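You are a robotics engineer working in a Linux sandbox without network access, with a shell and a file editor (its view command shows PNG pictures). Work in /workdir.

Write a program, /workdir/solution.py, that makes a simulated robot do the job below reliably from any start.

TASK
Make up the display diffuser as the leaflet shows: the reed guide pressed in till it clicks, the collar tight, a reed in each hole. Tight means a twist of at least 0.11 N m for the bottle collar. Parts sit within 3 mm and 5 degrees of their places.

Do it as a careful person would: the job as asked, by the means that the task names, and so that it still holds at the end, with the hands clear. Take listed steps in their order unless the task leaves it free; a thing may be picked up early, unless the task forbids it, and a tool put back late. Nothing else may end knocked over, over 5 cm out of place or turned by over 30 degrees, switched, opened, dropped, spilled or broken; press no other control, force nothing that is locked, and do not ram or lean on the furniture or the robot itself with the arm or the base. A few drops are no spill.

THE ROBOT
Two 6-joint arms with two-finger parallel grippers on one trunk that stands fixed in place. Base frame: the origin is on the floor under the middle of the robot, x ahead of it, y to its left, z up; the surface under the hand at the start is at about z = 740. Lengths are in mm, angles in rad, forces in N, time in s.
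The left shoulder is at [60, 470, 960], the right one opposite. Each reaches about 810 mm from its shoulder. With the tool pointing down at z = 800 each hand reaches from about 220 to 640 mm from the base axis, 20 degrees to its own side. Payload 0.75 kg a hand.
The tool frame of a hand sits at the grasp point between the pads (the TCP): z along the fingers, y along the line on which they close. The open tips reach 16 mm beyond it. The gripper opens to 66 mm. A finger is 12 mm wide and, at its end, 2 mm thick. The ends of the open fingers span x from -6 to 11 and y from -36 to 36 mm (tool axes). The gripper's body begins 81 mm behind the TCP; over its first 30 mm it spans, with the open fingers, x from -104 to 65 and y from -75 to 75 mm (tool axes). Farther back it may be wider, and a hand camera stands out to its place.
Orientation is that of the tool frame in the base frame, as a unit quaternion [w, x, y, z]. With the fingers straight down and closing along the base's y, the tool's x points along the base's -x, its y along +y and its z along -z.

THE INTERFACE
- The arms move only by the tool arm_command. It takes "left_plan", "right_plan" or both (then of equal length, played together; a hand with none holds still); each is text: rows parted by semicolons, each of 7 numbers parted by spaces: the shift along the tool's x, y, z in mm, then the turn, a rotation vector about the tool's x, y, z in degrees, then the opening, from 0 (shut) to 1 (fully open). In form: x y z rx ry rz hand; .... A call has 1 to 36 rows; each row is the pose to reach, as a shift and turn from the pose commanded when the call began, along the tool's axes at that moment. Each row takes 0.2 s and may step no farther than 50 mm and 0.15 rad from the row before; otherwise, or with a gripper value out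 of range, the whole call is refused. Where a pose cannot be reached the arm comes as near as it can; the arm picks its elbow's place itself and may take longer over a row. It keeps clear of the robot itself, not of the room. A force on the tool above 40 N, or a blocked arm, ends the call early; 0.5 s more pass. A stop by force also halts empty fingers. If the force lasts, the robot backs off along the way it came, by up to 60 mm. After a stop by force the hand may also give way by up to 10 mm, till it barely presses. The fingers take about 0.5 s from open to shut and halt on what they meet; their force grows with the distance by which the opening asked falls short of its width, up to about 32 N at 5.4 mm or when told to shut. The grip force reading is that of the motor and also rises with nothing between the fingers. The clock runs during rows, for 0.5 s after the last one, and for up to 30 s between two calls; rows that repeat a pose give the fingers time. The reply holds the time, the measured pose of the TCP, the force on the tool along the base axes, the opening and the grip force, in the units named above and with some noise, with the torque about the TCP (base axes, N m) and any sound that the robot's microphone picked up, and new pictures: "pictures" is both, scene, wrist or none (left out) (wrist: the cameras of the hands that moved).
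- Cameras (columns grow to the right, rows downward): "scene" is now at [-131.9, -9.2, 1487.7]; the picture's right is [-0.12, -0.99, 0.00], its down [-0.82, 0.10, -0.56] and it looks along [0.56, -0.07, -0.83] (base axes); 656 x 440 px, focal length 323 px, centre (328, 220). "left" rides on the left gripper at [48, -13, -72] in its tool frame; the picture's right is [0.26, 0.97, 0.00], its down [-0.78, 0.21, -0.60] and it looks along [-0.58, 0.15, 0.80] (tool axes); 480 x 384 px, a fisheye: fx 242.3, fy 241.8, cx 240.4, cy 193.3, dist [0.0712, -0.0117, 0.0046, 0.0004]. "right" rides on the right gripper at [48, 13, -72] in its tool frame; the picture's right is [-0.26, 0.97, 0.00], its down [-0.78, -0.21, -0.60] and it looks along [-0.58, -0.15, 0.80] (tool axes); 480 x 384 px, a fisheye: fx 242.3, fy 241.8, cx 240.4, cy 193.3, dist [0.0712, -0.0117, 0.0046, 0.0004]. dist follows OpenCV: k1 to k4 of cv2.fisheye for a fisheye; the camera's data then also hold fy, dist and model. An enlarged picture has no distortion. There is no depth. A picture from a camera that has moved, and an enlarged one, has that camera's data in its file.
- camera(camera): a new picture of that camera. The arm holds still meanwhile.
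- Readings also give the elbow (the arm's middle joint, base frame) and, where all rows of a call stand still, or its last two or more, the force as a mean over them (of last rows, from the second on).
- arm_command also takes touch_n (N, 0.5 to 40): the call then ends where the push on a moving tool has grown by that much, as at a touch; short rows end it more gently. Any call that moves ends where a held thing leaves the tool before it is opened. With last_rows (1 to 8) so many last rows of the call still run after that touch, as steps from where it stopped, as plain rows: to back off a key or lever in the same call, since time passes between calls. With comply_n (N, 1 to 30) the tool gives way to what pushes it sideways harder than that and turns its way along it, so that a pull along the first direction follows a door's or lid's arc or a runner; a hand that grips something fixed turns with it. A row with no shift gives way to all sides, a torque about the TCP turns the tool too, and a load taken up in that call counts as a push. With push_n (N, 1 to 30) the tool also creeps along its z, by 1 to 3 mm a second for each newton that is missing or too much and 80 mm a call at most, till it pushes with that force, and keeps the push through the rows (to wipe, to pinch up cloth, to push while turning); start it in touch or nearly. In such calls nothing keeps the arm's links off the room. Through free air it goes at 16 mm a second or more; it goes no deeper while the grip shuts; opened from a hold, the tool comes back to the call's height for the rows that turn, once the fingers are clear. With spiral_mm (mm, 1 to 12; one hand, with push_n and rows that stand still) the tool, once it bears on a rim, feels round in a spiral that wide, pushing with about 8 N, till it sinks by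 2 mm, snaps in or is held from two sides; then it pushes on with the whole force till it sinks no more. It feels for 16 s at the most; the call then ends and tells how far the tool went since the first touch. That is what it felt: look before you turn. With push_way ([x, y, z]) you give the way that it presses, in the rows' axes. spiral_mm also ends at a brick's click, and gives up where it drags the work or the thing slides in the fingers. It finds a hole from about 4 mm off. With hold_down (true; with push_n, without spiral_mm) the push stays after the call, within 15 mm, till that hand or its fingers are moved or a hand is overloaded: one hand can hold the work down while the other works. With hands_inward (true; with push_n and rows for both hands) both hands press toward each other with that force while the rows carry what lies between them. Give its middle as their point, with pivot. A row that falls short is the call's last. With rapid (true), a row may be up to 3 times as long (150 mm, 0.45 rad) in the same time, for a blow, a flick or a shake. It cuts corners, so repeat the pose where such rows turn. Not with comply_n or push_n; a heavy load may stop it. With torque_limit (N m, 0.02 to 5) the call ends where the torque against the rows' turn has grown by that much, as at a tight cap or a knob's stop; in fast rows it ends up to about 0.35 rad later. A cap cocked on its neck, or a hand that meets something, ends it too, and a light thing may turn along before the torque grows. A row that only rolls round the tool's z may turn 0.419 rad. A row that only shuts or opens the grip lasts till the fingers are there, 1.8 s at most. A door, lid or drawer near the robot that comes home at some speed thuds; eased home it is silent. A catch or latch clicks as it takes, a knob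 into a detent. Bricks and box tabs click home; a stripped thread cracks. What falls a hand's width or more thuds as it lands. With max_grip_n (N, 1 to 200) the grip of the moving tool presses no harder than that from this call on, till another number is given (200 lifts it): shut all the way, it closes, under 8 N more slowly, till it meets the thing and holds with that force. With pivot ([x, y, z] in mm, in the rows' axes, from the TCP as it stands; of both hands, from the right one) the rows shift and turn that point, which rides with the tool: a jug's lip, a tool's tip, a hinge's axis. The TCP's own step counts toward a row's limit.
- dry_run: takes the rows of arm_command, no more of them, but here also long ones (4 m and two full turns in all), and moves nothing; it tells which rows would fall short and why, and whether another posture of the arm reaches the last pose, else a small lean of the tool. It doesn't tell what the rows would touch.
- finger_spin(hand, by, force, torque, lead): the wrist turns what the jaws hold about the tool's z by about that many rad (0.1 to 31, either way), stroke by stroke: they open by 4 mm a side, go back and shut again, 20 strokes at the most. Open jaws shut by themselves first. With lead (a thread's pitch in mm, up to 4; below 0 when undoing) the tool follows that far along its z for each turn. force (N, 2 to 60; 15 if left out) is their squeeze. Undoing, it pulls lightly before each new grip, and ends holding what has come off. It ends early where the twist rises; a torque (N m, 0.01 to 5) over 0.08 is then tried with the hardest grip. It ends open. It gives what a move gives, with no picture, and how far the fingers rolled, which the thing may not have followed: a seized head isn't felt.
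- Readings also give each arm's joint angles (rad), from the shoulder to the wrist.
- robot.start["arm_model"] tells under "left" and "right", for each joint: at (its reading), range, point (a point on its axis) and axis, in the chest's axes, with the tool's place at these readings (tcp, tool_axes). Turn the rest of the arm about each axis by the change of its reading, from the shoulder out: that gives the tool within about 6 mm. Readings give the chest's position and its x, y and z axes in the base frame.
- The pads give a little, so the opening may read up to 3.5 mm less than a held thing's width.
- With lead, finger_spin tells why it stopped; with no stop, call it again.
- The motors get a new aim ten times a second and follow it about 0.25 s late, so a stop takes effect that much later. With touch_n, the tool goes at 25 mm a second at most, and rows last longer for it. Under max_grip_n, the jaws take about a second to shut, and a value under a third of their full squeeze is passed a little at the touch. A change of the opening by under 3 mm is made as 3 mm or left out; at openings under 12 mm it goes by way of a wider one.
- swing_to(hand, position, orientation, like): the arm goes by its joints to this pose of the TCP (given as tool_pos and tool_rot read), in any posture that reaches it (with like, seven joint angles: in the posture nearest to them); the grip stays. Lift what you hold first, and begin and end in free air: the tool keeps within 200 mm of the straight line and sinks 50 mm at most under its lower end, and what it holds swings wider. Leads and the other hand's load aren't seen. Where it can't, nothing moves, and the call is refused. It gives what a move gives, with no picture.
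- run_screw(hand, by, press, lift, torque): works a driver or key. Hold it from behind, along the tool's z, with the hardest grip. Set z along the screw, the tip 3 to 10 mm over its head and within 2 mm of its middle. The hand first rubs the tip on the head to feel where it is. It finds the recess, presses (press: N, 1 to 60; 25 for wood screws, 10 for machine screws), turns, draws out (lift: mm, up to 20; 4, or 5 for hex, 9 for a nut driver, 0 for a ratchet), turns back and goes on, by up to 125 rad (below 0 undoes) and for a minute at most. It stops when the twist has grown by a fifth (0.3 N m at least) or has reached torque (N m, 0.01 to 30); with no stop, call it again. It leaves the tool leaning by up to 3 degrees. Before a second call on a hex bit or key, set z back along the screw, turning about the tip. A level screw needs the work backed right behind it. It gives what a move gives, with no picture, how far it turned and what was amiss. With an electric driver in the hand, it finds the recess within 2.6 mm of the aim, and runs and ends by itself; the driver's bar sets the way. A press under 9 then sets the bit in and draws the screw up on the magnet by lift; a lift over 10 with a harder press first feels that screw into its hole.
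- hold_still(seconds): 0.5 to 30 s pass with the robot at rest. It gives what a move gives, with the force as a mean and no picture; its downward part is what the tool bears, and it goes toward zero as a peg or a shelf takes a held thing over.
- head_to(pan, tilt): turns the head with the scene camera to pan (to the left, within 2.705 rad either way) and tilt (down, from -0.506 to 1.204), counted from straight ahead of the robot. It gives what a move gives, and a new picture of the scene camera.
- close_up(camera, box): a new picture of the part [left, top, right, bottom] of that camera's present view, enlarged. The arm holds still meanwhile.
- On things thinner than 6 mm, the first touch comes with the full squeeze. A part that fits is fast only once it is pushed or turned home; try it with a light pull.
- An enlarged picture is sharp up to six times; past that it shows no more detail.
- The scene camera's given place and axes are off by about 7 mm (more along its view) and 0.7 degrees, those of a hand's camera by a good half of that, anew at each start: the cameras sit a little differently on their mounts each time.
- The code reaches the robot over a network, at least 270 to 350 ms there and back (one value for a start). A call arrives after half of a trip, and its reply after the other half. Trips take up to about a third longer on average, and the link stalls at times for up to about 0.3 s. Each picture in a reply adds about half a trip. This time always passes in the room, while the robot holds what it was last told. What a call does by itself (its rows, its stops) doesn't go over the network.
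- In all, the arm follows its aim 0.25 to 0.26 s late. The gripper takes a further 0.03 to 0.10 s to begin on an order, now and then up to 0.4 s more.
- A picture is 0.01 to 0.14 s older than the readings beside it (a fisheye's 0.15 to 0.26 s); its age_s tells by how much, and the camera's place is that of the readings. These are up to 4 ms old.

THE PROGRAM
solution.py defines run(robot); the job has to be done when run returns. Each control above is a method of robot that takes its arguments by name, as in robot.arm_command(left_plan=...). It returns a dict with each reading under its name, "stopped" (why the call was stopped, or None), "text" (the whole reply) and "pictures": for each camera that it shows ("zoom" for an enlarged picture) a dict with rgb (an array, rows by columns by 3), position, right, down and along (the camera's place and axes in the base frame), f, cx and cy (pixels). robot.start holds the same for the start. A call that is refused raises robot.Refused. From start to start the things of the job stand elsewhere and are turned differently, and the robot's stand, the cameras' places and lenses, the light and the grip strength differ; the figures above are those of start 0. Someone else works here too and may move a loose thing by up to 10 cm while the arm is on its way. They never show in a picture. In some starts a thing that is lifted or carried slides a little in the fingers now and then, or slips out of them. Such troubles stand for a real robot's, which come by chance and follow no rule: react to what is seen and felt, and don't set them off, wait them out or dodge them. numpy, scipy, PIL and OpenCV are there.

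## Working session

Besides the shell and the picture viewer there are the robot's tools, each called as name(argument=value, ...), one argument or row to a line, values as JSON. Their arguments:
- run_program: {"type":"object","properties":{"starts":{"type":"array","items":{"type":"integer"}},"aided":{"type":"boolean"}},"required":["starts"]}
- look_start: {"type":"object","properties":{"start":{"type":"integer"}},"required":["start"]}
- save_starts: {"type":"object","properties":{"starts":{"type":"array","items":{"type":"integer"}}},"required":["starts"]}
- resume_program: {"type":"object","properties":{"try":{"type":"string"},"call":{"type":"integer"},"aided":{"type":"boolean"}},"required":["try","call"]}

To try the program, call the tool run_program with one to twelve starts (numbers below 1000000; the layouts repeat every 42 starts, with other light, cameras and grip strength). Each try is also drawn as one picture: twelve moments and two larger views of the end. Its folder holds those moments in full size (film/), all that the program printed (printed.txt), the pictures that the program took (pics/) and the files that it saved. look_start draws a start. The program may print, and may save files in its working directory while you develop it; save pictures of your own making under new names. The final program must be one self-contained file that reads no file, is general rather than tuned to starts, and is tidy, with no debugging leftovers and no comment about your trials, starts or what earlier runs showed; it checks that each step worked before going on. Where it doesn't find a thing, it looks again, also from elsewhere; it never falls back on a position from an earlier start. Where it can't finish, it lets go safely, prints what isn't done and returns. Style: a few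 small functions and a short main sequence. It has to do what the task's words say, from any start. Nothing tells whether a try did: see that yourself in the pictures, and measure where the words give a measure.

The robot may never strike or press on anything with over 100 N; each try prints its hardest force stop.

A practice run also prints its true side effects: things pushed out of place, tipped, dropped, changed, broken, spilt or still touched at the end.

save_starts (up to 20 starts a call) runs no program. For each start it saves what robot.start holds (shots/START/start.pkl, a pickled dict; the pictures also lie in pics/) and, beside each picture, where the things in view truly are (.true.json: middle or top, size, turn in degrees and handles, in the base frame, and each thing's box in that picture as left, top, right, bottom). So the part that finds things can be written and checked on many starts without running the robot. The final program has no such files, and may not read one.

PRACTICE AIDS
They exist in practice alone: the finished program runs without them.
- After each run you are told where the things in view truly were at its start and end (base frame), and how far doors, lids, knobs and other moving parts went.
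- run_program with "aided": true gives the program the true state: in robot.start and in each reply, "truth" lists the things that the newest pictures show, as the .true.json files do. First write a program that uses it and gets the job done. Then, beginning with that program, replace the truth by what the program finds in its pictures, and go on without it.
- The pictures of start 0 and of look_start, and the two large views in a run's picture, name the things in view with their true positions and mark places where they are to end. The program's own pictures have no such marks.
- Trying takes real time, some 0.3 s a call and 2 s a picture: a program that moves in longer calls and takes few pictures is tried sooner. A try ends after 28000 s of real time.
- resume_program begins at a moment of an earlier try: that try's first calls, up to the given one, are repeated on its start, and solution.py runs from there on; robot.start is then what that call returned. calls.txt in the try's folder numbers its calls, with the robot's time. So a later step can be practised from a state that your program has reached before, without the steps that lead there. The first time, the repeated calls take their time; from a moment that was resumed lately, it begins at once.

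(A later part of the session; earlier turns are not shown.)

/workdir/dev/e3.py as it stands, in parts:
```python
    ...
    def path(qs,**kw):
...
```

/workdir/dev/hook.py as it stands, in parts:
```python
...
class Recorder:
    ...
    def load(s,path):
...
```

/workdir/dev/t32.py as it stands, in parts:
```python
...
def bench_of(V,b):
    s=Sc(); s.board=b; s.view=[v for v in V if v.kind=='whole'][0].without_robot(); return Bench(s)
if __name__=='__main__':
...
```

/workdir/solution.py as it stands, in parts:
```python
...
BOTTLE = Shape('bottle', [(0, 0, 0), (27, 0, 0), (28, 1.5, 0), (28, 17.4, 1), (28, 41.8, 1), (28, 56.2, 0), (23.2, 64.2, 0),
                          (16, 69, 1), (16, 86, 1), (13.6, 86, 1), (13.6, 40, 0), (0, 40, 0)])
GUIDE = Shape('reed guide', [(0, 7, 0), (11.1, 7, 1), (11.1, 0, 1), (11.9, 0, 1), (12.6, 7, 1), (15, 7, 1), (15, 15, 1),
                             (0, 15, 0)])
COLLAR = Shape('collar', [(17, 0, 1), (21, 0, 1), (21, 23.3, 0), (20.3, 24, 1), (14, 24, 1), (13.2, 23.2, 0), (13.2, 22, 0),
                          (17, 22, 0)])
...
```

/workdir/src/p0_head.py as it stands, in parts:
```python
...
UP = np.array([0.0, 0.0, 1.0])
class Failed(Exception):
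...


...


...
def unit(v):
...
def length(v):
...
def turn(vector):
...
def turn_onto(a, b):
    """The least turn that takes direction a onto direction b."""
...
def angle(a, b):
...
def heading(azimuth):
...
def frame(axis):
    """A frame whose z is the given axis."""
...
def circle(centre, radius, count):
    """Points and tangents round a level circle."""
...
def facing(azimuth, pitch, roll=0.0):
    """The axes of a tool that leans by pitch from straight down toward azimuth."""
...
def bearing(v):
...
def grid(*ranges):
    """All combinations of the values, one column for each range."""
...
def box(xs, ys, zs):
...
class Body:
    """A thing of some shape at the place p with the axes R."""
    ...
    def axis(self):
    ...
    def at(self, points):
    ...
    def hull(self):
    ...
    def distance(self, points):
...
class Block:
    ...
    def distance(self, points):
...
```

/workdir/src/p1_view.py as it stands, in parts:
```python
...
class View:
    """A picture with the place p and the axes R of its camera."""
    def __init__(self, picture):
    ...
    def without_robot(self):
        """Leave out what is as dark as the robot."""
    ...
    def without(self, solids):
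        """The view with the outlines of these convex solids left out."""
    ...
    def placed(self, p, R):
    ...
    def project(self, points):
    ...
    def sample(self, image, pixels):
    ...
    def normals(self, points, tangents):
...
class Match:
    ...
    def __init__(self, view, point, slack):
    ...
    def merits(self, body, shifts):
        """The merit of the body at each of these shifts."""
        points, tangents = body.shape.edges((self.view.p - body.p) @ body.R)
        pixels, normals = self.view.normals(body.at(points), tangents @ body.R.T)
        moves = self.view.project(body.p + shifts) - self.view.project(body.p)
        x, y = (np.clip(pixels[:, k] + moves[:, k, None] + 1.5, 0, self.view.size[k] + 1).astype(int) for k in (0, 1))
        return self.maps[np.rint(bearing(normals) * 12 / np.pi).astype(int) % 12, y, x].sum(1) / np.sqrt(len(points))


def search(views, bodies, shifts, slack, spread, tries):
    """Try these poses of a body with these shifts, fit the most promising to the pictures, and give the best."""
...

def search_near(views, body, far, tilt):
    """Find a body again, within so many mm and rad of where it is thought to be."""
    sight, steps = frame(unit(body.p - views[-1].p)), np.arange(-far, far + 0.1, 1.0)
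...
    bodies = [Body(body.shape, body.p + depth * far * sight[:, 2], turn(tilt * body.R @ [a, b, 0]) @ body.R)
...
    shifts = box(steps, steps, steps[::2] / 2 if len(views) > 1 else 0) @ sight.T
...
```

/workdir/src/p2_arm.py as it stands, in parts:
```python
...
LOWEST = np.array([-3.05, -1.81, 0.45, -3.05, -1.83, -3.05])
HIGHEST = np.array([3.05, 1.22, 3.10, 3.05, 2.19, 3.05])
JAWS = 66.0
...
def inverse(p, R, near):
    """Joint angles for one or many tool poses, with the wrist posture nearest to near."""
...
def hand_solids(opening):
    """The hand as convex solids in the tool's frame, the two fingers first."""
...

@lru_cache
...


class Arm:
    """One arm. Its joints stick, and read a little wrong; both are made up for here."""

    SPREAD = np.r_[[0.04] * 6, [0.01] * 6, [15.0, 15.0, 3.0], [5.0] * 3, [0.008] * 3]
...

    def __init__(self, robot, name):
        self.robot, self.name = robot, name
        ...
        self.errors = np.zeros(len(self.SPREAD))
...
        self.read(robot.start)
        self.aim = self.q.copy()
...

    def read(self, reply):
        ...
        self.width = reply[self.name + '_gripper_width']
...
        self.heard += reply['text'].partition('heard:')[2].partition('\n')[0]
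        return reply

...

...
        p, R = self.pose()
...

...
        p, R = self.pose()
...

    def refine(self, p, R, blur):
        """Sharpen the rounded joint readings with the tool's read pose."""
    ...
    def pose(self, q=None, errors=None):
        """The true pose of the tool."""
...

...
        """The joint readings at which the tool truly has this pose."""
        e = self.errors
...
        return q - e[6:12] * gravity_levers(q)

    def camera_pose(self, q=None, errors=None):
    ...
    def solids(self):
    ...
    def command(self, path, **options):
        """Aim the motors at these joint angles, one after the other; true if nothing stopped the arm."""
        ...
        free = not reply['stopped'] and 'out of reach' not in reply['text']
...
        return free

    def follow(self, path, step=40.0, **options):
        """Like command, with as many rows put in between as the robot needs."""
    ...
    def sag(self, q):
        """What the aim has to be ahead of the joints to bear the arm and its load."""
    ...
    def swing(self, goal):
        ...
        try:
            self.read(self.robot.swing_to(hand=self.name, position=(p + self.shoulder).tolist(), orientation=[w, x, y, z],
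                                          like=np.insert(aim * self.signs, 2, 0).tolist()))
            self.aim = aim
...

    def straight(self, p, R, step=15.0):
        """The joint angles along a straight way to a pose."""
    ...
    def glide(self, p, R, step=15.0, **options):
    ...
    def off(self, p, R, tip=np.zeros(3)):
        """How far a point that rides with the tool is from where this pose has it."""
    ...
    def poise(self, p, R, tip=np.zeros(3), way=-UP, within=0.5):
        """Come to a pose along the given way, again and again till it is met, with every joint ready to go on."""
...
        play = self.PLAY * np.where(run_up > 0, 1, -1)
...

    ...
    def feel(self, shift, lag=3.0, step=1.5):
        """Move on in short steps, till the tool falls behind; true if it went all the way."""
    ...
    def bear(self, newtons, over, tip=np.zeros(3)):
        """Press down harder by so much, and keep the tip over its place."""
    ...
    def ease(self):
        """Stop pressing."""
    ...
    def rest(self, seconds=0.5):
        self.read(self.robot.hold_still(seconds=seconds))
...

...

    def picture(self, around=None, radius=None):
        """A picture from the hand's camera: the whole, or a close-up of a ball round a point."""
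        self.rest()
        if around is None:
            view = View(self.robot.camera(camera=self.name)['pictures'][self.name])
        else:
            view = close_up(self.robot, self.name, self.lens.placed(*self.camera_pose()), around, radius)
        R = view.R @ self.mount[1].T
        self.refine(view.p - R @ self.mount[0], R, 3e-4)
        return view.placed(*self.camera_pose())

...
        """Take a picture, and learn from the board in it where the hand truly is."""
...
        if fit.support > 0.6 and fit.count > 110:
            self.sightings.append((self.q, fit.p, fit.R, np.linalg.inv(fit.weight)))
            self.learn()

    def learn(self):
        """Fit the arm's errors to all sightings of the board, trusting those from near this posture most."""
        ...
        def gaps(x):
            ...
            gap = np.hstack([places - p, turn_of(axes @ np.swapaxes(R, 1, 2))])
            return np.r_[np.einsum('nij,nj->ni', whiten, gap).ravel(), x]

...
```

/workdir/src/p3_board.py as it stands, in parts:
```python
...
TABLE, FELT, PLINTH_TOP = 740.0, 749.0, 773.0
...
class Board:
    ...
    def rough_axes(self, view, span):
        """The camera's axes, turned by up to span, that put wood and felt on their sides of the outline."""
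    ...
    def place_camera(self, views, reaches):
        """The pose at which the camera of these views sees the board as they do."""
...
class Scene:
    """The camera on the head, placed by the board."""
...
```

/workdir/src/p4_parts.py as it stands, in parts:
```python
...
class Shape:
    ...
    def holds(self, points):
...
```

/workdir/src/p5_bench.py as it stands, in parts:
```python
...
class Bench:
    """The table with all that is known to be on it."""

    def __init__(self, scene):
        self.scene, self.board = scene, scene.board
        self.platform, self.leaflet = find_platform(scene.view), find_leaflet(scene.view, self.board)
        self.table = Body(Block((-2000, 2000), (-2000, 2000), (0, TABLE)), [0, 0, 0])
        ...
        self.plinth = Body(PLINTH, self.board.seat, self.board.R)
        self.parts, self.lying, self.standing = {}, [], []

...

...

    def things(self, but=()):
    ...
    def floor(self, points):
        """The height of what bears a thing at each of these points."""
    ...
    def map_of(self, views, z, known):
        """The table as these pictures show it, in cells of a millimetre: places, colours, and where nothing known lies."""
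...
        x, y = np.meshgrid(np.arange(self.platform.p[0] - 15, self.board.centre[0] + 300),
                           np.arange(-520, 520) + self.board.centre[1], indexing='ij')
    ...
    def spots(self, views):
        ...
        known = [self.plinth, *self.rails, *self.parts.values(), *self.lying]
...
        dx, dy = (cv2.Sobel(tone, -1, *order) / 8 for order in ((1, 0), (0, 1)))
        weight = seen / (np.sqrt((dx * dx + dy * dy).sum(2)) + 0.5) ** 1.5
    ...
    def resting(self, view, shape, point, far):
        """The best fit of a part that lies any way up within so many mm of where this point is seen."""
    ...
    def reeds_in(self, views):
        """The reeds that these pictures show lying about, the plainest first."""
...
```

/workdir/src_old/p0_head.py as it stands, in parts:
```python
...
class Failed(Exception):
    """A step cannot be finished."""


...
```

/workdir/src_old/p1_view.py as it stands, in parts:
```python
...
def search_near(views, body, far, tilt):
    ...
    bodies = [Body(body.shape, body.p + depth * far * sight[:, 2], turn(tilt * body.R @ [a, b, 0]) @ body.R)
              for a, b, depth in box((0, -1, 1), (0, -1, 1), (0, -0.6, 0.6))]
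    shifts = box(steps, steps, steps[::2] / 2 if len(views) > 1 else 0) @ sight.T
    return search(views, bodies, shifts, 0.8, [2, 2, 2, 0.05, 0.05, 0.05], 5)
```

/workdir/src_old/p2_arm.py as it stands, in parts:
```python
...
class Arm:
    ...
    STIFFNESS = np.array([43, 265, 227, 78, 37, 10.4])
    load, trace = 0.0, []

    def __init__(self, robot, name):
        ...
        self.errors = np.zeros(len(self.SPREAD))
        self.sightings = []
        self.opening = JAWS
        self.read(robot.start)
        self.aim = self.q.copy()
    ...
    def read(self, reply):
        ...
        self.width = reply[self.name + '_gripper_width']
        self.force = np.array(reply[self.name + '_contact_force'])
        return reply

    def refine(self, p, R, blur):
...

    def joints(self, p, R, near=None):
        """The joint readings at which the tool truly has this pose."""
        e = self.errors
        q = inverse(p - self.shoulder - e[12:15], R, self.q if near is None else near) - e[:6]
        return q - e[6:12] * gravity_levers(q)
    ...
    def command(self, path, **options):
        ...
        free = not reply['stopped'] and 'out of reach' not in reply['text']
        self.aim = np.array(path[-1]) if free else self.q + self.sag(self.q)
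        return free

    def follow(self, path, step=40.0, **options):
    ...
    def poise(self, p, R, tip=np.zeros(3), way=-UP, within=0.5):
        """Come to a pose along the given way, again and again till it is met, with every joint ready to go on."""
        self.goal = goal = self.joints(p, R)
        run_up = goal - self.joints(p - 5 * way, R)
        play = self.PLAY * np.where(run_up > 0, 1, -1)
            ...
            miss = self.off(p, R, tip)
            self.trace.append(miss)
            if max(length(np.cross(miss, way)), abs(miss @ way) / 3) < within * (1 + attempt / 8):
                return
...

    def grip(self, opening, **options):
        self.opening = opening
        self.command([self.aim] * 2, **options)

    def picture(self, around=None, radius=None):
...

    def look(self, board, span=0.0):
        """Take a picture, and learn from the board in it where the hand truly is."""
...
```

```bash
cd /workdir; grep -h -o "stopped.\{0,200\}" runs/008_start0/calls.txt runs/008_start0/printed.txt | head -3; python3 - <<'E'
def sub(f,a,b,n=1):
    s=open(f).read(); assert a in s,(f,a); open(f,'w').write(s.replace(a,b,n))
f='src/p5_bench.py'
sub(f,'''        known = [*known, self.leaflet.at(1.03 * LEAFLET.face - 8 * UP),
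                 *(self.felt.at(box((-97, 97), (y - 6, y + 6), (TABLE, FELT))) for y in (-308, 308))]
''','''        known = [*known, self.leaflet.at(1.03 * LEAFLET.face - 8 * UP)]
''')
sub(f,'''        places, tone, seen = self.map_of(views, FELT + 11, [body.hull() for body in known])
''','''        rims = [self.felt.at(box((-97, 97), (y - 6, y + 6), (TABLE, FELT))) for y in (-308, 308)]
        places, tone, seen = self.map_of(views, FELT + 11, rims + [body.hull() for body in known])
''')
sub(f,'''        self.parts, self.lying, self.standing = {}, [], []
''','''        self.parts, self.lying, self.standing = {}, [], []

    def tiles(self):
        """Enlarged pictures of the table round the board."""
        return [self.scene.picture(self.board.at(40, y, TABLE), 230) for y in (0, -300, 300)]

    def find_plinth(self, far):
        """Look for the plinth within so many mm of where it was last seen."""
        view = self.scene.picture(self.plinth.p, 90 + far).without_robot()
        cells, steps = np.arange(-far, far + 1, 40), np.arange(-20, 21, 2.5)
        bodies = [Body(PLINTH, self.plinth.p + [x, y, 0], turn(yaw * UP) @ self.plinth.R)
                  for x, y, yaw in box(cells, cells, np.linspace(-1, 1, 9) * (0.1 + far / 400))]
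        plinth = search([view], bodies, box(steps, steps, 0), 2.0, [3, 3, 0.1, 0.001, 0.001, 0.05], 4)
        if plinth.support > 0.45:
            self.plinth = plinth
        return plinth.support > 0.45
''')
f='src/p0_head.py'
sub(f,'''    """A step cannot be finished."""
''','''    """The job cannot be finished."""


class Setback(Exception):
    """A try at a step has come to nothing."""
''')
f='src/p2_arm.py'
sub(f,'''class Arm:
''','''@lru_cache
def hand_points(opening):
    """Points along all edges of the hand."""
    points = [np.linspace(solid[a], solid[b], int(length(solid[a] - solid[b]) / 16) + 2) for solid in hand_solids(opening)
              for corners in ConvexHull(solid).simplices for a, b in zip(corners, np.roll(corners, 1))]
    return np.unique(np.vstack(points).round(2), axis=0)


class Arm:
''')
sub(f,"    load, trace = 0.0, []\n","")
sub(f,"""        self.sightings = []
        self.opening = JAWS
""","""        self.sightings, self.heard = [], ''
        self.opening, self.held, self.load, self.parked = JAWS, None, 0.0, False
""")
sub(f,"""        self.force = np.array(reply[self.name + '_contact_force'])
        return reply
""","""        self.force, self.torque = np.array(reply[self.name + '_contact_force']), np.array(reply[self.name + '_wrist_torque'])
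        self.heard += reply['text'].partition('heard:')[2].partition('\\n')[0]
        return reply

    def check_hold(self):
        if self.held and self.width < 0.7 * self.held.shape.radius:
            part, self.held, self.load = self.carried(), None, 0.0
            raise Setback('the %s has slipped out of the fingers' % part.shape.name)

    def carried(self):
        p, R = self.pose()
        return Body(self.held.shape, p + R @ self.held.p, R @ self.held.R)

    def carry(self, part):
        p, R = self.pose()
        self.held, self.load = Body(part.shape, (part.p - p) @ R, R.T @ part.R), part.shape.weight
""")
sub(f,"""        self.aim = np.array(path[-1]) if free else self.q + self.sag(self.q)
        return free
""","""        self.aim, self.parked = np.array(path[-1]) if free else self.q + self.sag(self.q), False
        if self.held and not free:
            self.rest(1.0)
        self.check_hold()
        return free
""")
sub(f,"""        self.read(self.robot.swing_to(hand=self.name, position=(p + self.shoulder).tolist(), orientation=[w, x, y, z],
                                      like=np.insert(aim * self.signs, 2, 0).tolist()))
        self.aim = aim
""","""        try:
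            self.read(self.robot.swing_to(hand=self.name, position=(p + self.shoulder).tolist(), orientation=[w, x, y, z],
                                          like=np.insert(aim * self.signs, 2, 0).tolist()))
            self.aim = aim
        except self.robot.Refused:
            self.follow([aim])
""")
sub(f,"            self.trace.append(miss)\n","")
sub(f,"""        self.read(self.robot.hold_still(seconds=seconds))
""","""        self.read(self.robot.hold_still(seconds=seconds))
        self.check_hold()
""")
sub(f,"""        self.opening = opening
        self.command([self.aim] * 2, **options)
""","""        if opening != self.opening:
            self.opening, self.held, self.load = opening, None, 0.0
            self.command([self.aim] * 2)
""")
sub(f,"def grip(self, opening, **options):","def grip(self, opening):")
sub(f,'''        if around is None:
            view = View(self.robot.camera(camera=self.name)''','''        self.rest()
        if around is None:
            view = View(self.robot.camera(camera=self.name)''')
sub(f,'''        self.rest()
        view = self.picture()
        clear = copy.copy(view).without_robot()
        if span:
            clear.R = board.rough_axes(clear, span)
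        fit = board.place_camera([clear], (5, 4, 3))
''','''        view = self.picture().without_robot()
        view.R = board.rough_axes(view, 0.11)
        fit = board.place_camera([view], (5, 4, 3))
''')
sub(f,"def look(self, board, span=0.0):","def look(self, board):")
sub(f,'''            self.learn()
        return view.placed(*self.camera_pose())
''','''            self.learn()
''')
f='src/p1_view.py'
sub(f,'''              for a, b, depth in box((0, -1, 1), (0, -1, 1), (0, -0.6, 0.6))]
    shifts = box(steps, steps, steps[::2] / 2 if len(views) > 1 else 0) @ sight.T
    return search(views, bodies, shifts, 0.8, [2, 2, 2, 0.05, 0.05, 0.05], 5)''','''              for a, b, depth in box(leans, leans, (0, -0.6, 0.6))]
    shifts = box(steps, steps, steps[::2] / 2 if len(views) > 1 else 0) @ sight.T
    return search(views, bodies, shifts, 0.8, [2, 2, 2] + [0.001 + 0.6 * tilt] * 3, 5)''')
sub(f,'''np.arange(-far, far + 0.1, 1.0)
''','''np.arange(-far, far + 0.1, 1.0)
    leans = (0, -1, 1) if tilt else 0
''')
E
cat > src/p6_plan.py <<'E'

# ---------------------------------------------------------------- planning

PAD = np.array([1.0, 0.0, 11.0])
SPINS = turn(np.outer(np.arange(24) * np.pi / 12, UP))
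Pick = namedtuple('Pick', 'cost arm held p R')


def within(q):
    return np.all((q > LOWEST + [0.05, 0.05, 0.15, 0.05, 0.05, 0.05]) & (q < HIGHEST - 0.05), -1)


def strain(q):
    """How awkward a posture is."""
    elbow = np.maximum(1.0 - q[..., 2], 0) + np.maximum(q[..., 2] - 2.4, 0)
    wrist = 0.3 * np.abs(q[..., 3]) + 2 * np.maximum(0.5 - np.abs(q[..., 4]), 0) + 0.1 * np.abs(q[..., 5])
    return np.where(within(q), 4 * elbow ** 2 + wrist, np.inf)


def rate(bench, arm, p, R, opening, back=0.0, but=(), shown=None):
    """The cost of each of these tool poses; endless where the hand cannot be, or cannot come from so far back.

    shown is a point that the hand should not hide from the camera on the head.
    """
    lean = angle(R[..., 2], -UP)
    cost = np.maximum(*(strain(arm.joints(p - k * R[..., 2], R)) for k in (0, back)))
    cost = np.where(lean < 1.1, cost + 0.6 * lean + 2 * np.abs(R[..., 2, 1]), np.inf)
    fit, points = np.isfinite(cost), hand_points(opening)
    if back:
        points = np.vstack([points, points[::3] - back / 2 * UP, points[::3] - back * UP])
    cloud = p[fit, None] + points @ np.swapaxes(R[fit], 1, 2)
    for body in bench.things(but):
        room = np.min(body.distance(cloud) - np.minimum(3.0 - 0.07 * points[:, 2], 10), -1)
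        cost[fit] += np.where(room > 0, np.exp(-np.abs(room) / 6), np.inf)
    if shown is not None:
        sight = unit(bench.scene.view.p - shown)
        aside = np.where((cloud - shown) @ sight > 25, length(np.cross(cloud - shown, sight)), np.inf)
        cost[fit] += 2 * np.exp(-aside.min(-1) / 15)
    return cost


def viewing(arm, target, distance, R):
    """Where the TCP is when the hand's camera has a target well in view."""
    return target - np.asarray(distance)[..., None] * (R @ unit([-0.3, 0.1 * arm.side, 0.95])) - R @ arm.mount[0]


def vantage(bench, arms, target, distance, radius, but=()):
    """The arm and the pose from which a ball round a point is best seen."""
    azimuth, pitch, far = grid(np.arange(12) * np.pi / 6, np.arange(-0.75, 0.8, 0.25), distance * np.array([1, 1.3, 1.7]))
    R, rim, options = facing(azimuth, pitch), circle(target, radius, 8)[0], []
    for rank, arm in enumerate(arms):
        p = viewing(arm, target, far, R)
        eyes = p + R @ arm.mount[0]
        sights = rim[:, None] + unit(eyes[:, None] - rim)[:, :, None] * np.arange(10, 160, 10)[:, None]
        hidden = np.mean(bench.room(sights, but).min(-1) < 2, -1)
        cost = rate(bench, arm, p - 15 * UP, R, JAWS) + 2 * far / distance + 6 * hidden + 0.3 * rank
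        options.append((cost.min(), rank, p[cost.argmin()], R[cost.argmin()]))
    cost, rank, p, R = min(options)
    if not np.isfinite(cost):
        raise Setback('no hand can get a look')
    return arms[rank], p, R


def opening_for(shape):
    return min(2 * shape.radius + 15, JAWS)


def run_up(held):
    """How far the hand draws back to be clear of what it holds."""
    return max(35 - held.hull()[:, 2].min(), 35) if held.shape is not REED else 40.0


def lean_of(held):
    """By how much the tool leans when it holds this part upright."""
    return np.arctan2(-held.axis[0], -held.axis[2])


def picks(bench, arm, part, leans):
    """The best way to take a part for each of these leans of the tool against the part's axis."""
    axes = facing(bearing(part.axis), np.pi - angle(part.axis, UP)) @ SPINS
    but = [part, bench.table, bench.felt] if part.shape is REED else [part]
    found = []
    for lean in leans:
        for rank, height in enumerate(part.shape.grips):
            own = facing(0, lean).T
            held, R = Body(part.shape, PAD - height * own[:, 2], own), axes @ own.T
            p = part.p - R @ held.p
            cost = rate(bench, arm, p, R, opening_for(part.shape), run_up(held), but) + rank
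            if np.isfinite(cost.min()):
                found.append(Pick(cost.min(), arm, held, p[cost.argmin()], R[cost.argmin()]))
                break
    return found


def placings(held, centre, tilt):
    """The tool poses, all round, at which a held part has its middle at this point and this tilt."""
    lean = lean_of(held)
    R = facing(0, lean - np.copysign(tilt, lean))
    R = SPINS @ turn_onto(R @ held.axis, R @ facing(0, lean)[2]) @ R
    return centre - R @ held.p, R


def best_placing(bench, arm, held, centre, tilt, but=(), shown=None):
    """The cost and the tool pose of the best way to bring a held part there; a lying one must be takable from its top."""
    p, R = placings(held, centre, tilt)
    cost = rate(bench, arm, p, R, opening_for(held.shape), run_up(held), but, shown)
    if tilt == np.pi / 2:
        cost = cost + np.roll(cost, len(SPINS) // 2) / 2
    return cost.min(), p[cost.argmin()], R[cost.argmin()]


def free_spots(bench, arms, but=()):
    """Level, roomy places that these arms reach with ease, the best first."""
    places = bench.board.centre + box(np.arange(-140, 161, 20), np.arange(-300, 301, 20), 0) @ bench.board.R.T
    rim = bench.felt.distance(places + 400 * UP)
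    places[:, 2] = bench.floor(places)
    room = np.minimum(bench.room(places + 12 * UP, [bench.table, bench.felt, *but]), 2 * np.abs(rim))
    far = np.max([length((places - arm.shoulder)[:, :2]) for arm in arms], 0)
    cost = np.exp((55 - room) / 25) + (np.maximum(far - 480, 0) / 100) ** 2 + 0.3 * (rim > 0)
    spots = []
    while len(spots) < 5 and np.isfinite(cost.min()):
        spots.append(places[cost.argmin()])
        cost[(length(places - spots[-1]) < 50) | (room < 40)] = np.inf
    return spots


def best_stop(bench, arms, held, but=(), most=np.pi):
    """The cost, pose and tilt at which the first of these arms best puts a part down, as upright as it can."""
    spots = free_spots(bench, arms, but)
    for tilt in (0, np.pi / 2, np.pi):
        if tilt <= most and abs(abs(lean_of(held)) - tilt) < 1.1:
            middle = held.shape.radius if tilt == np.pi / 2 else held.shape.height / 2
            cost, p, R = min(((cost + 0.2 * rank, p, R) for rank, spot in enumerate(spots) for cost, p, R in
                              [best_placing(bench, arms[0], held, spot + middle * UP, tilt, but)]), key=lambda one: one[0])
            if np.isfinite(cost):
                return cost + 4 * tilt, p, R
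    return np.inf, None, None


def way_to(bench, arm, goal, lowest):
    """Joint angles that lead to the goal, no higher above this level than it takes to keep clear of everything."""
    points = np.vstack([hand_points(round(max(arm.width, arm.opening)))] + ([arm.held.hull()] if arm.held else []))
    ways = []
    for level, inward in zip(*grid(lowest + np.array([0, 30, 60, 100, 150, 220]), (0, 70))):
        stops = [arm.q, goal]
        for q in stops[:2]:
            p, R = arm.pose(q)
            rise = max(level - (p + points @ R.T)[:, 2].min(), 0)
            stops.insert(-1, np.clip(arm.joints(p + [-inward, 0, rise], R, q), LOWEST + 0.1, HIGHEST - 0.05) if rise + inward else q)
        p, R = arm.pose(np.vstack([np.linspace(a, b, count) for a, b, count in zip(stops, stops[1:], (6, 24, 6))]))
        room = bench.room(p[:, None] + points @ np.swapaxes(R, 1, 2)).min(1)
        wanted = np.minimum(np.minimum(room[0] + 0.2 * length(p - p[0]), room[-1] + 0.2 * length(p - p[-1])), 30)
        ways.append((max(np.max(wanted - room), 3), len(ways), stops[1:]))
        if ways[-1][0] == 3:
            break
    return min(ways)[2]
E
python3 - <<'E'
def sub(f,a,b,n=1):
    s=open(f).read(); assert a in s,(f,a); open(f,'w').write(s.replace(a,b,n))
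f='/workdir/src/p2_arm.py'
sub(f,'''    def joints(self, p, R, near=None):
        """The joint readings at which the tool truly has this pose."""
        e = self.errors
        q = inverse(p - self.shoulder - e[12:15], R, self.q if near is None else near) - e[:6]''','''    def joints(self, p, R, near=np.zeros(6)):
        """The joint readings at which the tool truly has this pose."""
        e = self.errors
        q = inverse(p - self.shoulder - e[12:15], R, near) - e[:6]''')
sub(f,"self.goal = goal = self.joints(p, R)\n        run_up = goal - self.joints(p - 5 * way, R)","self.goal = goal = self.joints(p, R, self.q)\n        run_up = goal - self.joints(p - 5 * way, R, goal)")
E
sed -n '/def poise/,/def advance/p' src/p2_arm.py; grep -rh -o "stopped.\{0,200\}" runs/008_start0/ --include=*.txt | head; python3 - <<'E'
import pickle
for n,kw,r in pickle.load(open('/workdir/runs/008_start0/log.pkl','rb')):
    if isinstance(r,dict) and r.get('stopped'): print(n,r['stopped'],r['left_gripper_width'])
E
```

```text
    def poise(self, p, R, tip=np.zeros(3), way=-UP, within=0.5):
        """Come to a pose along the given way, again and again till it is met, with every joint ready to go on."""
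        self.goal = goal = self.joints(p, R, self.q)
        run_up = goal - self.joints(p - 5 * way, R, goal)
        play = self.PLAY * np.where(run_up > 0, 1, -1)
        aim = goal + self.sag(goal) + play
        for attempt in range(10):
            back = aim - run_up - 2.5 * play
            if not self.follow([back, back, (back + aim) / 2, aim, aim, aim - 0.8 * play * (np.abs(run_up) < 1e-3)]):
                return
            miss = self.off(p, R, tip)
            if max(length(np.cross(miss, way)), abs(miss @ way) / 3) < within * (1 + attempt / 8):
                return
            aim = aim + (goal - self.q) * max(0.9 - 0.2 * attempt, 0.4)

    def advance(self, shift, step=3.0):
arm_command stopped in row 1 (left hand): the held thing left the tool; the commanded pose is now the measured one 0.0
```

```bash
cd /workdir; python3 - <<'E'
def sub(f,a,b,n=1):
    s=open(f).read(); assert a in s,(f,a); open(f,'w').write(s.replace(a,b,n))
f='src/p1_view.py'
sub(f,'''        pixels, normals = self.view.normals(body.at(points), tangents @ body.R.T)
        moves = self.view.project(body.p + shifts) - self.view.project(body.p)
        x, y = (np.clip(pixels[:, k] + moves[:, k, None] + 1.5, 0, self.view.size[k] + 1).astype(int) for k in (0, 1))
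''','''        pixels, normals = self.view.normals(body.at(points), tangents @ body.R.T)
        push = self.view.project(body.at(points) + np.eye(3)[:, None]) - pixels
        x, y = (np.clip(pixels[:, k] + shifts @ push[..., k] + 1.5, 0, self.view.size[k] + 1).astype(int) for k in (0, 1))
''')
s=open(f).read(); i=s.index('def search_near')
s=s[:i]+'''def search_near(views, body, far, tilt):
    """Find a body again, within so many mm and rad of where it is thought to be."""
    steps, leans = np.arange(-far, far + 0.1), (0, -1, 1) if tilt else 0
    bodies = [Body(body.shape, body.p, turn(tilt * body.R @ lean) @ body.R) for lean in box(leans, leans, 0)]
    shifts = box(steps, steps, steps if len(views) > 1 else steps[::far]*0.6) @ frame(unit(body.p - views[-1].p)).T
    return search(views, bodies, shifts, 0.8, [2, 2, 2] + [0.001 + 0.6 * tilt] * 3, 5)
'''.replace("steps[::far]*0.6","0.6 * steps[::far]")
open(f,'w').write(s)
f='src/p6_plan.py'
sub(f,"def best_stop(bench, arms, held, but=(), most=np.pi):","def best_stop(bench, arms, held, but=()):")
sub(f,"if tilt <= most and abs(","if abs(")
E
cat > src/p7_hands.py <<'E'

# ---------------------------------------------------------------- moving and looking

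def travel(bench, arm, p, R):
    """Take a hand to a pose, clear of everything on the bench."""
    goal = arm.joints(p, R)
    stops = way_to(bench, arm, goal, TABLE + (25 if arm.held else 130))
    if not arm.follow(np.repeat(arm.aims(stops), 2, 0)):
        raise Setback('the %s arm was stopped on its way' % arm.name)
    arm.swing(goal)


def parking(arm):
    return arm.shoulder + [250, 0, 90], facing(0, 0)


def park(bench, but=None):
    """Get the arms out of the way."""
    for arm in bench.arms:
        if arm is not but and not arm.parked:
            travel(bench, arm, *parking(arm))
            arm.parked = True


def visit(bench, arm, p, R, opening=JAWS):
    park(bench, arm)
    arm.grip(opening)
    travel(bench, arm, p, R)


def nearest_first(bench, point):
    return sorted(bench.arms, key=lambda arm: length((point - arm.shoulder)[:2]))


def calibrate(bench, arm):
    """Look at the board from postures that differ as much as they can."""
    board = bench.board
    swing, pitch, roll, along, far = grid([-0.6, 0, 0.6], [-0.3, 0, 0.3, 0.6], [-0.9, 0, 0.9], [-100, 0, 100], [230, 320])
    target = board.seat + along[:, None] * board.R[:, 1]
    R = facing(bearing(target - arm.shoulder) + swing, pitch, roll + swing)
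    p = viewing(arm, target, far, R)
    q = arm.joints(p, R)
    q = q[within(q) & (q[:, 2] < 2.3) & (q[:, 4] > 0.5) & (p[:, 2] > 900) & (p[:, 1] * arm.side > -200) &
          (p[:, 0] > 260) & (p[:, 0] < board.centre[0] + 110)]
    spread = q * [3, 2, 2, 1.5, 1.5, 0.7]
    choice, gaps = length(spread - spread.mean(0)).argmin(), np.inf
    for _ in range(min(len(q), 14)):
        visit(bench, arm, *arm.pose(q[choice]))
        arm.look(board)
        if len(arm.sightings) == 8:
            return
        gaps = np.minimum(gaps, length(spread - spread[choice]))
        choice = gaps.argmax()
    if len(arm.sightings) < 4:
        raise Failed('the %s hand cannot make out the board' % arm.name)


def set_up(robot):
    arms = [Arm(robot, 'left'), Arm(robot, 'right')]
    for arm in arms:
        arm.swing(arm.joints(*parking(arm)))
        arm.parked = True
    bench = Bench(Scene(robot), arms)
    for arm in arms:
        calibrate(bench, arm)
    return bench


def plain(body):
    """Whether the pictures leave no doubt about this fit."""
    return body.merit > 3.2 and body.support > 0.55


def look_at(bench, point, distance, radius, but=()):
    """A close-up from the hand that sees a point best."""
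    arm, p, R = vantage(bench, nearest_first(bench, point), point, distance, 20, but)
    visit(bench, arm, p, R)
    return arm.picture(point, radius).without(arm.solids()[:2])


def lookouts(bench):
    """Sets of pictures of the table: from the head, then from the hands, first of what the platform hides."""
    park(bench)
    yield bench.tiles()
    x, y = bench.board.centre[:2]
    strip = box(bench.platform.p[0] + 30, y + np.array([200, 60, -80, -220, 340]), FELT + 11)
    rest = box([x - 100, x + 20, x + 140], y + np.array([100, -100, 300, -300]), FELT + 11)
    for point in [*strip, *rest]:
        try:
            yield [look_at(bench, point, 260, 125)]
        except Setback:
            continue


def inspect(bench, guess):
    """The part that a hand's camera finds where it is guessed to be, or None."""
    shape = guess.shape
    bench.parts[shape] = guess
    view = look_at(bench, guess.p, 170 + shape.height / 2, 1.5 * shape.size + 20, [guess])
    rivals = [shape] if shape is BOTTLE else [GUIDE, COLLAR]
    rough = [guess] + [bench.resting(view, rival, guess.p, 0.3 * shape.height + 8) for rival in rivals]
    part = max((search_near([view], body, 4, 0.08) for body in rough), key=lambda body: body.merit)
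    return part if part.shape is shape and plain(part) else None


def locate(bench, shape):
    """Find a part: where it was last seen, or else wherever the cameras show it."""
    part = shape in bench.parts and inspect(bench, bench.parts[shape])
    places = lookouts(bench)
    while not part:
        bench.parts.pop(shape, None)
        views = next(places, None)
        if views is None:
            raise Failed('the %s is nowhere to be seen' % shape.name)
        guesses = bench.guesses(views, shape, 10)[:3] if len(views) > 1 else bench.guesses(views, shape, 5)[:1]
        part = next(filter(None, (inspect(bench, guess) for guess in guesses if guess.merit > 1.8)), None)
    bench.parts[shape] = part
    return part


def anchored(bench, arm, eye, target, around, radius, hide):
    """Close-ups from the head and from the hand eye, each placed so that it shows the target where it is known to be."""
    views = []
    for camera in (bench.scene, eye):
        view = camera.picture(around, radius).without(arm.solids())
        seen = search_near([view.without(hide)], target, 6, 0)
        if seen.support > 0.4 and seen.count > 30:
            views.append(view.placed(view.p + target.p - seen.p, view.R))
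        elif camera is eye:
            raise Setback('the %s is not where it was' % target.shape.name)
    eye.errors[12:15] += target.p - seen.p
    return views


# ---------------------------------------------------------------- taking and putting

def clasp(arm, part, held, R):
    """From a little way back, bring the pads round a part and shut them."""
    p, way = part.p - R @ held.p, R[:, 2]
    if not (arm.glide(p - run_up(held) * way, R) and arm.glide(p - 12 * way, R)):
        raise Setback('the hand was stopped on its way to the %s' % part.shape.name)
    arm.poise(p - 6 * way, R, way=way, within=1.0)
    if not arm.feel(6 * way):
        arm.ease()
    arm.grip(0)
    arm.rest()
    if not 1.0 < arm.width / part.shape.radius < 2.3:
        raise Setback('the fingers have not got the %s' % part.shape.name)
    arm.carry(part)


def take(bench, pick, part):
    """Look at a part once more from just above it, take it and lift it."""
    arm, held, shape = pick.arm, pick.held, part.shape
    visit(bench, arm, pick.p - run_up(held) * pick.R[:, 2], pick.R, opening_for(shape))
    if shape is REED:
        view, steps = arm.picture(part.at(70 * UP), 50).without(arm.solids()[:2]), np.arange(-9, 10)
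        turned = [Body(REED, part.p, turn(yaw * UP) @ part.R) for yaw in (0, -0.02, 0.02)]
        seen = search([view], turned, box(steps, steps, 0), 0.8, [2, 2, 0.3, 0.002, 0.002, 0.02], 3)
    else:
        seen = search_near([arm.picture(part.p, 1.25 * shape.size + 14).without(arm.solids()[:2])], part, 7, 0.06)
    if seen.support < 0.5 or seen.count < 30:
        raise Setback('the %s is no longer where it was' % shape.name)
    clasp(arm, seen, held, turn_onto(part.axis, seen.axis) @ pick.R)
    p, R = arm.pose()
    arm.glide(p - 40 * R[:, 2], R)


def check_grip(arm):
    """See how the part lies in the hand."""
    part = arm.carried()
    view = arm.picture(part.p, 1.25 * part.shape.size + 14).without(arm.solids()[:2])
    seen = search_near([view], arm.carried(), 5, 0.1)
    if seen.support > 0.45:
        arm.carry(seen)


def let_go(bench, arm):
    """Open the fingers and draw back from the part."""
    arm.ease()
    part, back = arm.carried(), run_up(arm.held)
    p, R = arm.pose()
    arm.grip(opening_for(part.shape))
    arm.glide(p - back * R[:, 2], R)
    bench.parts[part.shape] = part


def put_down(bench, arm, taker):
    """Put the held part on a free place where the taker reaches it, as upright as can be."""
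    _, p, R = best_stop(bench, [arm, taker], arm.held)
    if p is None:
        raise Setback('there is no place to put the %s down' % arm.held.shape.name)
    travel(bench, arm, p + 20 * UP, R)
    arm.poise(p + 7 * UP, R, within=2.0)
    arm.feel(-16 * UP)
    let_go(bench, arm)


def fetch(bench, shape, centre, most_lean):
    """Get a part into a hand that can fit it with its middle at this point; on the way it is put down and turned as needed."""
    arms = nearest_first(bench, centre)
    builders = [arm for arm in arms if arm is arms[0] or length((centre - arm.shoulder)[:2]) < 540]
    for _ in range(6):
        part, moves = bench.parts[shape], []
        leans = [lean for lean in np.radians(np.arange(-170, 181, 10)) if abs(abs(lean) - angle(part.axis, UP)) < 1.1]
        for pick in [pick for arm in arms for pick in picks(bench, arm, part, leans)]:
            lean = abs(lean_of(pick.held))
            if pick.arm in builders and lean < most_lean:
                cost = best_placing(bench, pick.arm, pick.held, centre, 0, [part, bench.parts[BOTTLE]], centre + shape.foot)[0]
                moves.append((pick.cost + cost + 2 * lean, True, pick))
            moves.append((pick.cost + best_stop(bench, [pick.arm, arms[0]], pick.held, [part])[0] + 4, False, pick))
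        cost, direct, pick = min(moves, key=lambda move: move[0], default=(np.inf, None, None))
        if not np.isfinite(cost):
            raise Setback('no hand can take the %s' % shape.name)
        take(bench, pick, part)
        del bench.parts[shape]
        check_grip(pick.arm)
        if direct:
            return pick.arm
        put_down(bench, pick.arm, arms[0])
        locate(bench, shape)
    raise Setback('the %s will not stand upright' % shape.name)


def upright(arm, R, point):
    """The tool pose, near to these axes, at which the held part stands upright with its foot at a point."""
    R = turn_onto(R @ arm.held.axis, UP) @ R
    return point - R @ arm.held.at(arm.held.shape.foot), R


def lower_into(bench, arm, target, rim, depth, least):
    """Line the held part up over a rim of the target and lower it till it stops, at least so deep."""
    shape, others = arm.held.shape, [body for body in bench.parts.values() if length(body.p - rim) < 60 and body is not target]
    _, _, R = best_placing(bench, arm, arm.held, rim - depth * UP - shape.foot, 0, [target, *others], rim)
    travel(bench, arm, *upright(arm, R, rim + 16 * UP))
    height = 16.0
    for _ in range(10):
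        around, hide = (arm.carried().p + target.p) / 2, [body.hull() for body in (arm.carried(), *others)]
        views = anchored(bench, arm, arm, target, around, target.shape.size + 30, hide)
        arm.carry(search_near(views, arm.carried(), 4, 0.05))
        p, R = upright(arm, R, rim + 4 * UP)
        foot = arm.held.at(shape.foot)
        miss = length(arm.off(p, R, foot)[:2])
        if miss > 0.5 or height > 4:
            arm.poise(p, R, foot)
        if miss < 1.5 and height == 4:
            arm.feel(-(depth + 10) * UP)
            if rim[2] - arm.carried().at(shape.foot)[2] > least:
                return
            arm.poise(p, R, foot)
        height = 4.0
    raise Setback('the %s does not go in' % shape.name)
E
cat > src/p8_job.py <<'E'

# ---------------------------------------------------------------- the job

THREAD_PITCH = 3.0


def in_place(bench, arm, shape, target, centre, slack):
    """Whether two cameras show a part upright with its middle at this point of the target."""
    expected = Body(shape, centre)
    others = [body.hull() for body in bench.parts.values() if body.shape not in (shape, target.shape)]
    views = anchored(bench, arm, arm, target, (centre + target.p) / 2, target.shape.size + 30, [expected.hull(), *others])
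    seen = search_near(views, expected, 4, 0.05)
    bench.parts[shape] = Body(shape, seen.p)
    return seen.support > 0.4 and length(seen.p - centre) < slack and angle(seen.axis, UP) < 0.08


def seat_bottle(bench):
    plinth = bench.plinth
    arm = fetch(bench, BOTTLE, plinth.p + 43 * UP, 0.75)
    lower_into(bench, arm, plinth, plinth.p + 17 * UP, 17, 13)
    let_go(bench, arm)
    if not in_place(bench, arm, BOTTLE, plinth, plinth.p + 43 * UP, 3):
        raise Setback('the bottle does not stand in the recess')
    bench.parts[BOTTLE].p[2] = plinth.p[2] + 43


def press_home(bench, arm, bottle):
    """Press on the middle of the guide with the shut fingers; true if it clicked."""
    spin, lean = grid(np.arange(24) * np.pi / 12, np.arange(-0.4, 0.41, 0.1))
    R, face = facing(spin, lean), bottle.p + 51 * UP
    tips = np.column_stack([3 + 5 * np.clip(lean / 0.1, -1, 1), 0 * lean, 0 * lean + 16.5])
    p = face - np.einsum('nij,nj->ni', R, tips)
    best = np.argmin(rate(bench, arm, p, R, 0, 30, [bottle, bench.parts[GUIDE]]) + np.abs(lean))
    p, R, tip = p[best], R[best], tips[best]
    visit(bench, arm, p + 30 * UP, R)
    anchored(bench, arm, arm, bottle, bottle.p, 70, [bench.parts[GUIDE].hull()])
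    arm.grip(0)
    arm.poise(p + 5 * UP, R, tip, within=1.0)
    arm.feel(-12 * UP)
    forces = [0.0, 0.0]
    while len(forces) < 30 and np.mean(forces[-2:]) < (24 if arm.heard else 33) and arm.bear(2.0, face, tip):
        forces.append(arm.force[2])
    arm.ease()
    arm.glide(p + 30 * UP, R)
    arm.grip(JAWS)
    return bool(arm.heard) or max(forces) > 30


def seat_guide(bench):
    bottle = bench.parts[BOTTLE]
    centre = bottle.p + 43.5 * UP
    arm = fetch(bench, GUIDE, centre, 0.45)
    arm.heard = ''
    lower_into(bench, arm, bottle, bottle.p + 43 * UP, 6, 3)
    let_go(bench, arm)
    if not in_place(bench, arm, GUIDE, bottle, centre, 3.5):
        raise Setback('the reed guide does not sit in the neck')
    if not (press_home(bench, arm, bottle) and in_place(bench, arm, GUIDE, bottle, centre, 2.5)):
        raise Setback('the reed guide has not gone home')


def twist(arm, press, most):
    """Turn the held collar clockwise as far as the arm goes, bearing down on it; the twists felt on the way."""
    (p, R), middle, path = arm.pose(), arm.carried().p, [arm.q]
    for turned in np.arange(0.12, most, 0.12):
        Q = turn(-turned * UP)
        q = arm.joints(middle + Q @ (p - middle) - turned / (2 * np.pi) * THREAD_PITCH * UP, Q @ R, path[-1])
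        if not within(q):
            break
        path.append(q)
    for share in (0.5, 1):
        arm.load = -share * press
        arm.follow([path[0] + arm.sag(path[0])])
    aims, twists = arm.aims(path), []
    for k in range(1, len(aims), 4):
        free = arm.follow(aims[k:k + 4])
        twists.append(arm.torque[2])
        if not free or twists[-1] > 0.45 or sum(twist > 0.2 for twist in twists[-4:]) > 3:
            break
    arm.load = 0.0
    return twists


def best_stroke(bench, arm, collar):
    """The hold on the collar, and the tool's axes, from which the hand can turn it far with little lean."""
    spins, strokes = bearing(collar.p - arm.shoulder) + np.arange(2.4, -2.41, -0.1), []
    for lean in np.arange(0, 0.61, 0.1):
        own = facing(0, lean).T
        held, R = Body(COLLAR, PAD * UP - COLLAR.grips[0] * own[:, 2], own), facing(spins, lean)
        p = collar.p - R @ held.p
        free = np.isfinite(rate(bench, arm, p, R, opening_for(COLLAR), run_up(held), bench.parts.values()))
        bounds = np.flatnonzero(np.diff(np.r_[0, free, 0])).reshape(-1, 2)
        strokes += [(0.1 * (end - start - 1) - 4 * lean, 0.1 * (end - start - 1), held, R[start]) for start, end in bounds]
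    if not strokes:
        raise Failed('no hand can turn the collar')
    return max(strokes, key=lambda stroke: stroke[0])[1:]


def tighten(bench, arm, bottle):
    """Turn the collar, stroke by stroke, till it is down and turns no more on its thread."""
    home, tight = bottle.p + 41 * UP, 0
    for _ in range(16):
        collar = bench.parts[COLLAR]
        span, held, R = best_stroke(bench, arm, collar)
        visit(bench, arm, collar.p - R @ held.p - run_up(held) * R[:, 2], R, opening_for(COLLAR))
        if not in_place(bench, arm, COLLAR, bottle, np.r_[home[:2], collar.p[2]], 4):
            raise Setback('the collar does not sit straight on the neck')
        collar = bench.parts[COLLAR]
        if tight >= 4 and collar.p[2] < home[2] + 2:
            return
        clasp(arm, collar, held, R)
        tight += sum(twist > 0.2 for twist in twist(arm, 19, span))
        let_go(bench, arm)
    raise Setback('the collar does not get tight')


def screw_collar(bench):
    bottle = bench.parts[BOTTLE]
    arm = fetch(bench, COLLAR, bottle.p + 47 * UP, 0.45)
    lower_into(bench, arm, bottle, bottle.p + 51 * UP, 16, 5)
    twist(arm, 10, 2.5)
    let_go(bench, arm)
    tighten(bench, arm, bottle)


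def watch(bench, watcher):
    """Put a hand's camera beside the bottle, across the sight of the head's."""
    R = facing(-watcher.side * np.pi / 2, 0.3)
    travel(bench, watcher, bench.parts[COLLAR].p + [0, 200 * watcher.side, 160] - R @ watcher.mount[0], R)


def find_holes(bench, arm, watcher):
    """The top of the guide, turned so that its holes lie where the pictures are darkest."""
    collar = bench.parts[COLLAR]
    views = anchored(bench, arm, watcher, collar, collar.p + 10 * UP, 35, [])
    mouths = [Body(MOUTH, collar.p + 10 * UP, turn(yaw * UP)) for yaw in np.radians(np.arange(0, 72, 3))]
    mouth = min(mouths, key=lambda mouth: sum(view.sample(view.tone, view.project(mouth.at(MOUTH.holes - UP))).sum()
                                              for view in views))
    mouth = search(views, [mouth], np.zeros((1, 3)), 0.8, [1, 1, 1, 0.005, 0.005, 0.05], 1)
    if mouth.support < 0.4:
        raise Setback('the holes of the guide are not to be seen')
    return mouth


def find_reeds(bench, count, refuted):
    """Look for so many loose reeds, leaving out the places where there has turned out to be none."""
    bench.lying = []
    for views in lookouts(bench):
        for reed in bench.reeds_in(views):
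            if len(bench.lying) < count and all(np.median(other.distance(reed.hull())) > 6 for other in bench.lying + refuted):
                bench.lying.append(reed)
        if bench.lying:
            return
    raise Failed('a reed is nowhere to be seen')


def take_reed(bench, arm, watcher):
    """Take the loose reed that is easiest to take, by one of its ends."""
    ways = []
    for k, reed in enumerate(list(bench.lying)):
        for R in (reed.R, reed.R * [1, -1, -1]):
            bench.lying[k] = Body(REED, reed.p, R)
            ways += [(pick.cost + 2 * abs(lean_of(pick.held) - np.pi / 2) - 3 * reed.merit, k, R, pick)
                     for pick in picks(bench, arm, bench.lying[k], np.radians([60, 75, 90, 105]))]
        bench.lying[k] = reed
    if not ways:
        raise Setback('no reed can be taken')
    _, k, R, pick = min(ways, key=lambda way: way[0])
    aside = (pick.p[1] - bench.plinth.p[1]) * arm.side > 60
    take(bench, pick, Body(REED, bench.lying.pop(k).p, R), watcher if aside else None)


def hanging(arm, point):
    """The tool pose at which the held reed hangs straight down with its tip at a point."""
    p = point
    for _ in range(3):
        p, R = upright(arm, facing(bearing(p - arm.shoulder - arm.errors[12:15]), lean_of(arm.held)), point)
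    return p, R


def sight_reed(bench, arm, watcher, mouth):
    """See from two sides how the reed hangs; true if it was about as thought."""
    reed, bunch = arm.carried(), mouth.p + COLLAR.corners * [0.65, 0.65, 5] + 60 * UP
    views = anchored(bench, arm, watcher, mouth, mouth.p + 70 * UP, 115, [body.hull() for body in (reed, *bench.standing)])
    views = [view.without([bunch] if bench.standing else []) for view in views]
    pad, across, steps = reed.at(REED.grips[0] * UP), arm.pose()[1][:, 1], np.arange(-8, 9)
    swings = [turn(a * across + b * np.cross(across, UP)) for a, b, _ in box(np.arange(-0.2, 0.21, 0.02), (-0.02, 0, 0.02), 0)]
    seen = search(views, [Body(REED, pad + Q @ (reed.p - pad), Q @ reed.R) for Q in swings], box(steps, steps, 0), 1.0,
                  [2, 2, 0.01, 0.02, 0.02, 0.02], 4)
    if len(views) < 2 or seen.support < 0.5:
        return False
    arm.carry(seen)
    return angle(seen.axis, reed.axis) < 0.03


def stand_reed(bench, arm, watcher, mouth, hole):
    """Lower the held reed through a hole and let it go."""
    beside = mouth.p + [-28, 28 * arm.side, 28]
    for attempt in range(8):
        if attempt:
            arm.glide(*hanging(arm, beside))
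        else:
            travel(bench, arm, *hanging(arm, beside))
        if not sight_reed(bench, arm, watcher, mouth):
            continue
        arm.glide(*hanging(arm, hole + 20 * UP))
        arm.poise(*hanging(arm, hole + 9 * UP), arm.held.at(REED.foot))
        if arm.feel(-22 * UP):
            break
        arm.glide(*hanging(arm, hole + 25 * UP))
    else:
        raise Setback('the reed does not go into its hole')
    p, R = hanging(arm, hole - 70 * UP)
    arm.glide(p, R, step=6)
    arm.grip(14)
    back = heading(bearing(-R[:, 2]))
    arm.glide(p + 25 * UP + 10 * back, R)
    arm.glide(p + 50 * UP + 100 * back, R)


def standing_reed(bench, arm, watcher, mouth, hole):
    """The reed that stands in a hole, or None."""
    hulls = [reed.hull() for reed in bench.standing]
    views = anchored(bench, arm, watcher, mouth, mouth.p + 55 * UP, 80, hulls)
    views = [view.without([*hulls, bench.parts[COLLAR].hull(), bench.parts[BOTTLE].hull()]) for view in views]
    leans = np.arange(-0.08, 0.081, 0.02)
    reeds = [Body(REED, hole + 10 * R[:, 2], R) for R in turn(box(leans, leans, 0))]
    reed = search(views, reeds, box((-1, 0, 1), (-1, 0, 1), 0), 0.8, [1, 1, 0.01, 0.02, 0.02, 0.02], 3)
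    return reed if reed.support > 0.5 and reed.count > 30 else None


def add_reeds(bench):
    arm, watcher = nearest_first(bench, bench.rails[1].p)
    park(bench)
    find_reeds(bench, 5, [])
    watch(bench, watcher)
    mouth = find_holes(bench, arm, watcher)
    for hole in sorted(mouth.at(MOUTH.holes), key=lambda hole: -length(hole - arm.shoulder)):
        for _ in range(5):
            try:
                if not bench.lying:
                    find_reeds(bench, 5 - len(bench.standing), [])
                take_reed(bench, arm, watcher)
                if watcher.parked:
                    watch(bench, watcher)
                stand_reed(bench, arm, watcher, mouth, hole)
                reed = standing_reed(bench, arm, watcher, mouth, hole)
                if not reed:
                    raise Setback('the reed does not stand in its hole')
                bench.standing.append(reed)
                break
            except Setback as setback:
                print(setback)
                recover(bench)
                bench.lying = []
        else:
            raise Failed('a reed is missing')


def recover(bench):
    """After a setback, put down what is held and get the hands up."""
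    for arm in bench.arms:
        try:
            if arm.held:
                put_down(bench, arm, arm)
        except Setback as setback:
            print(setback)
        if not arm.parked:
            arm.grip(max(arm.opening, min(arm.width + 20, JAWS)))
            p, R = arm.pose()
            arm.glide(p - 30 * R[:, 2], R)


def run(robot):
    bench = set_up(robot)
    for shape in (BOTTLE, GUIDE, COLLAR):
        locate(bench, shape)
    for shape, step in ((BOTTLE, seat_bottle), (GUIDE, seat_guide), (COLLAR, screw_collar)):
        for attempt in range(5):
            try:
                if attempt:
                    locate(bench, shape)
                bench.find_plinth(0)
                step(bench)
                break
            except Setback as setback:
                print(setback)
                recover(bench)
        else:
            raise Failed('the %s is not fitted' % shape.name)
    add_reeds(bench)
    park(bench)
E
python3 - <<'E'
def sub(f,a,b,n=1):
    s=open(f).read(); assert a in s,(f,a); open(f,'w').write(s.replace(a,b,n))
f='/workdir/src/p7_hands.py'
sub(f,'''def park(bench, but=None):''','''def park(bench, but=()):''')
sub(f,"if arm is not but and not arm.parked","if arm not in but and not arm.parked")
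sub(f,'''def visit(bench, arm, p, R, opening=JAWS):
    park(bench, arm)
''','''def visit(bench, arm, p, R, opening=JAWS, staying=None):
    park(bench, [arm, staying])
''')
sub(f,"def take(bench, pick, part):","def take(bench, pick, part, staying=None):")
sub(f,"pick.R, opening_for(shape))\n    if shape is REED","pick.R, opening_for(shape), staying)\n    if shape is REED")
f='/workdir/src/p5_bench.py'
sub(f,'''    def __init__(self, scene):
        self.scene, self.board = scene, scene.board
''','''    def __init__(self, scene, arms):
        self.scene, self.board, self.arms = scene, scene.board, arms
''')
sub('/workdir/dev/t32.py','Bench(s)','Bench(s,[])')
sub('/workdir/src/p8_job.py',"tight += sum(twist > 0.2 for twist in twist(arm, 19, span))","tight += sum(felt > 0.2 for felt in twist(arm, 19, span))")
sub('/workdir/src/p8_job.py',"sum(twist > 0.2 for twist in twists[-4:])","sum(felt > 0.2 for felt in twists[-4:])")
E
```

```text
(no output)
```

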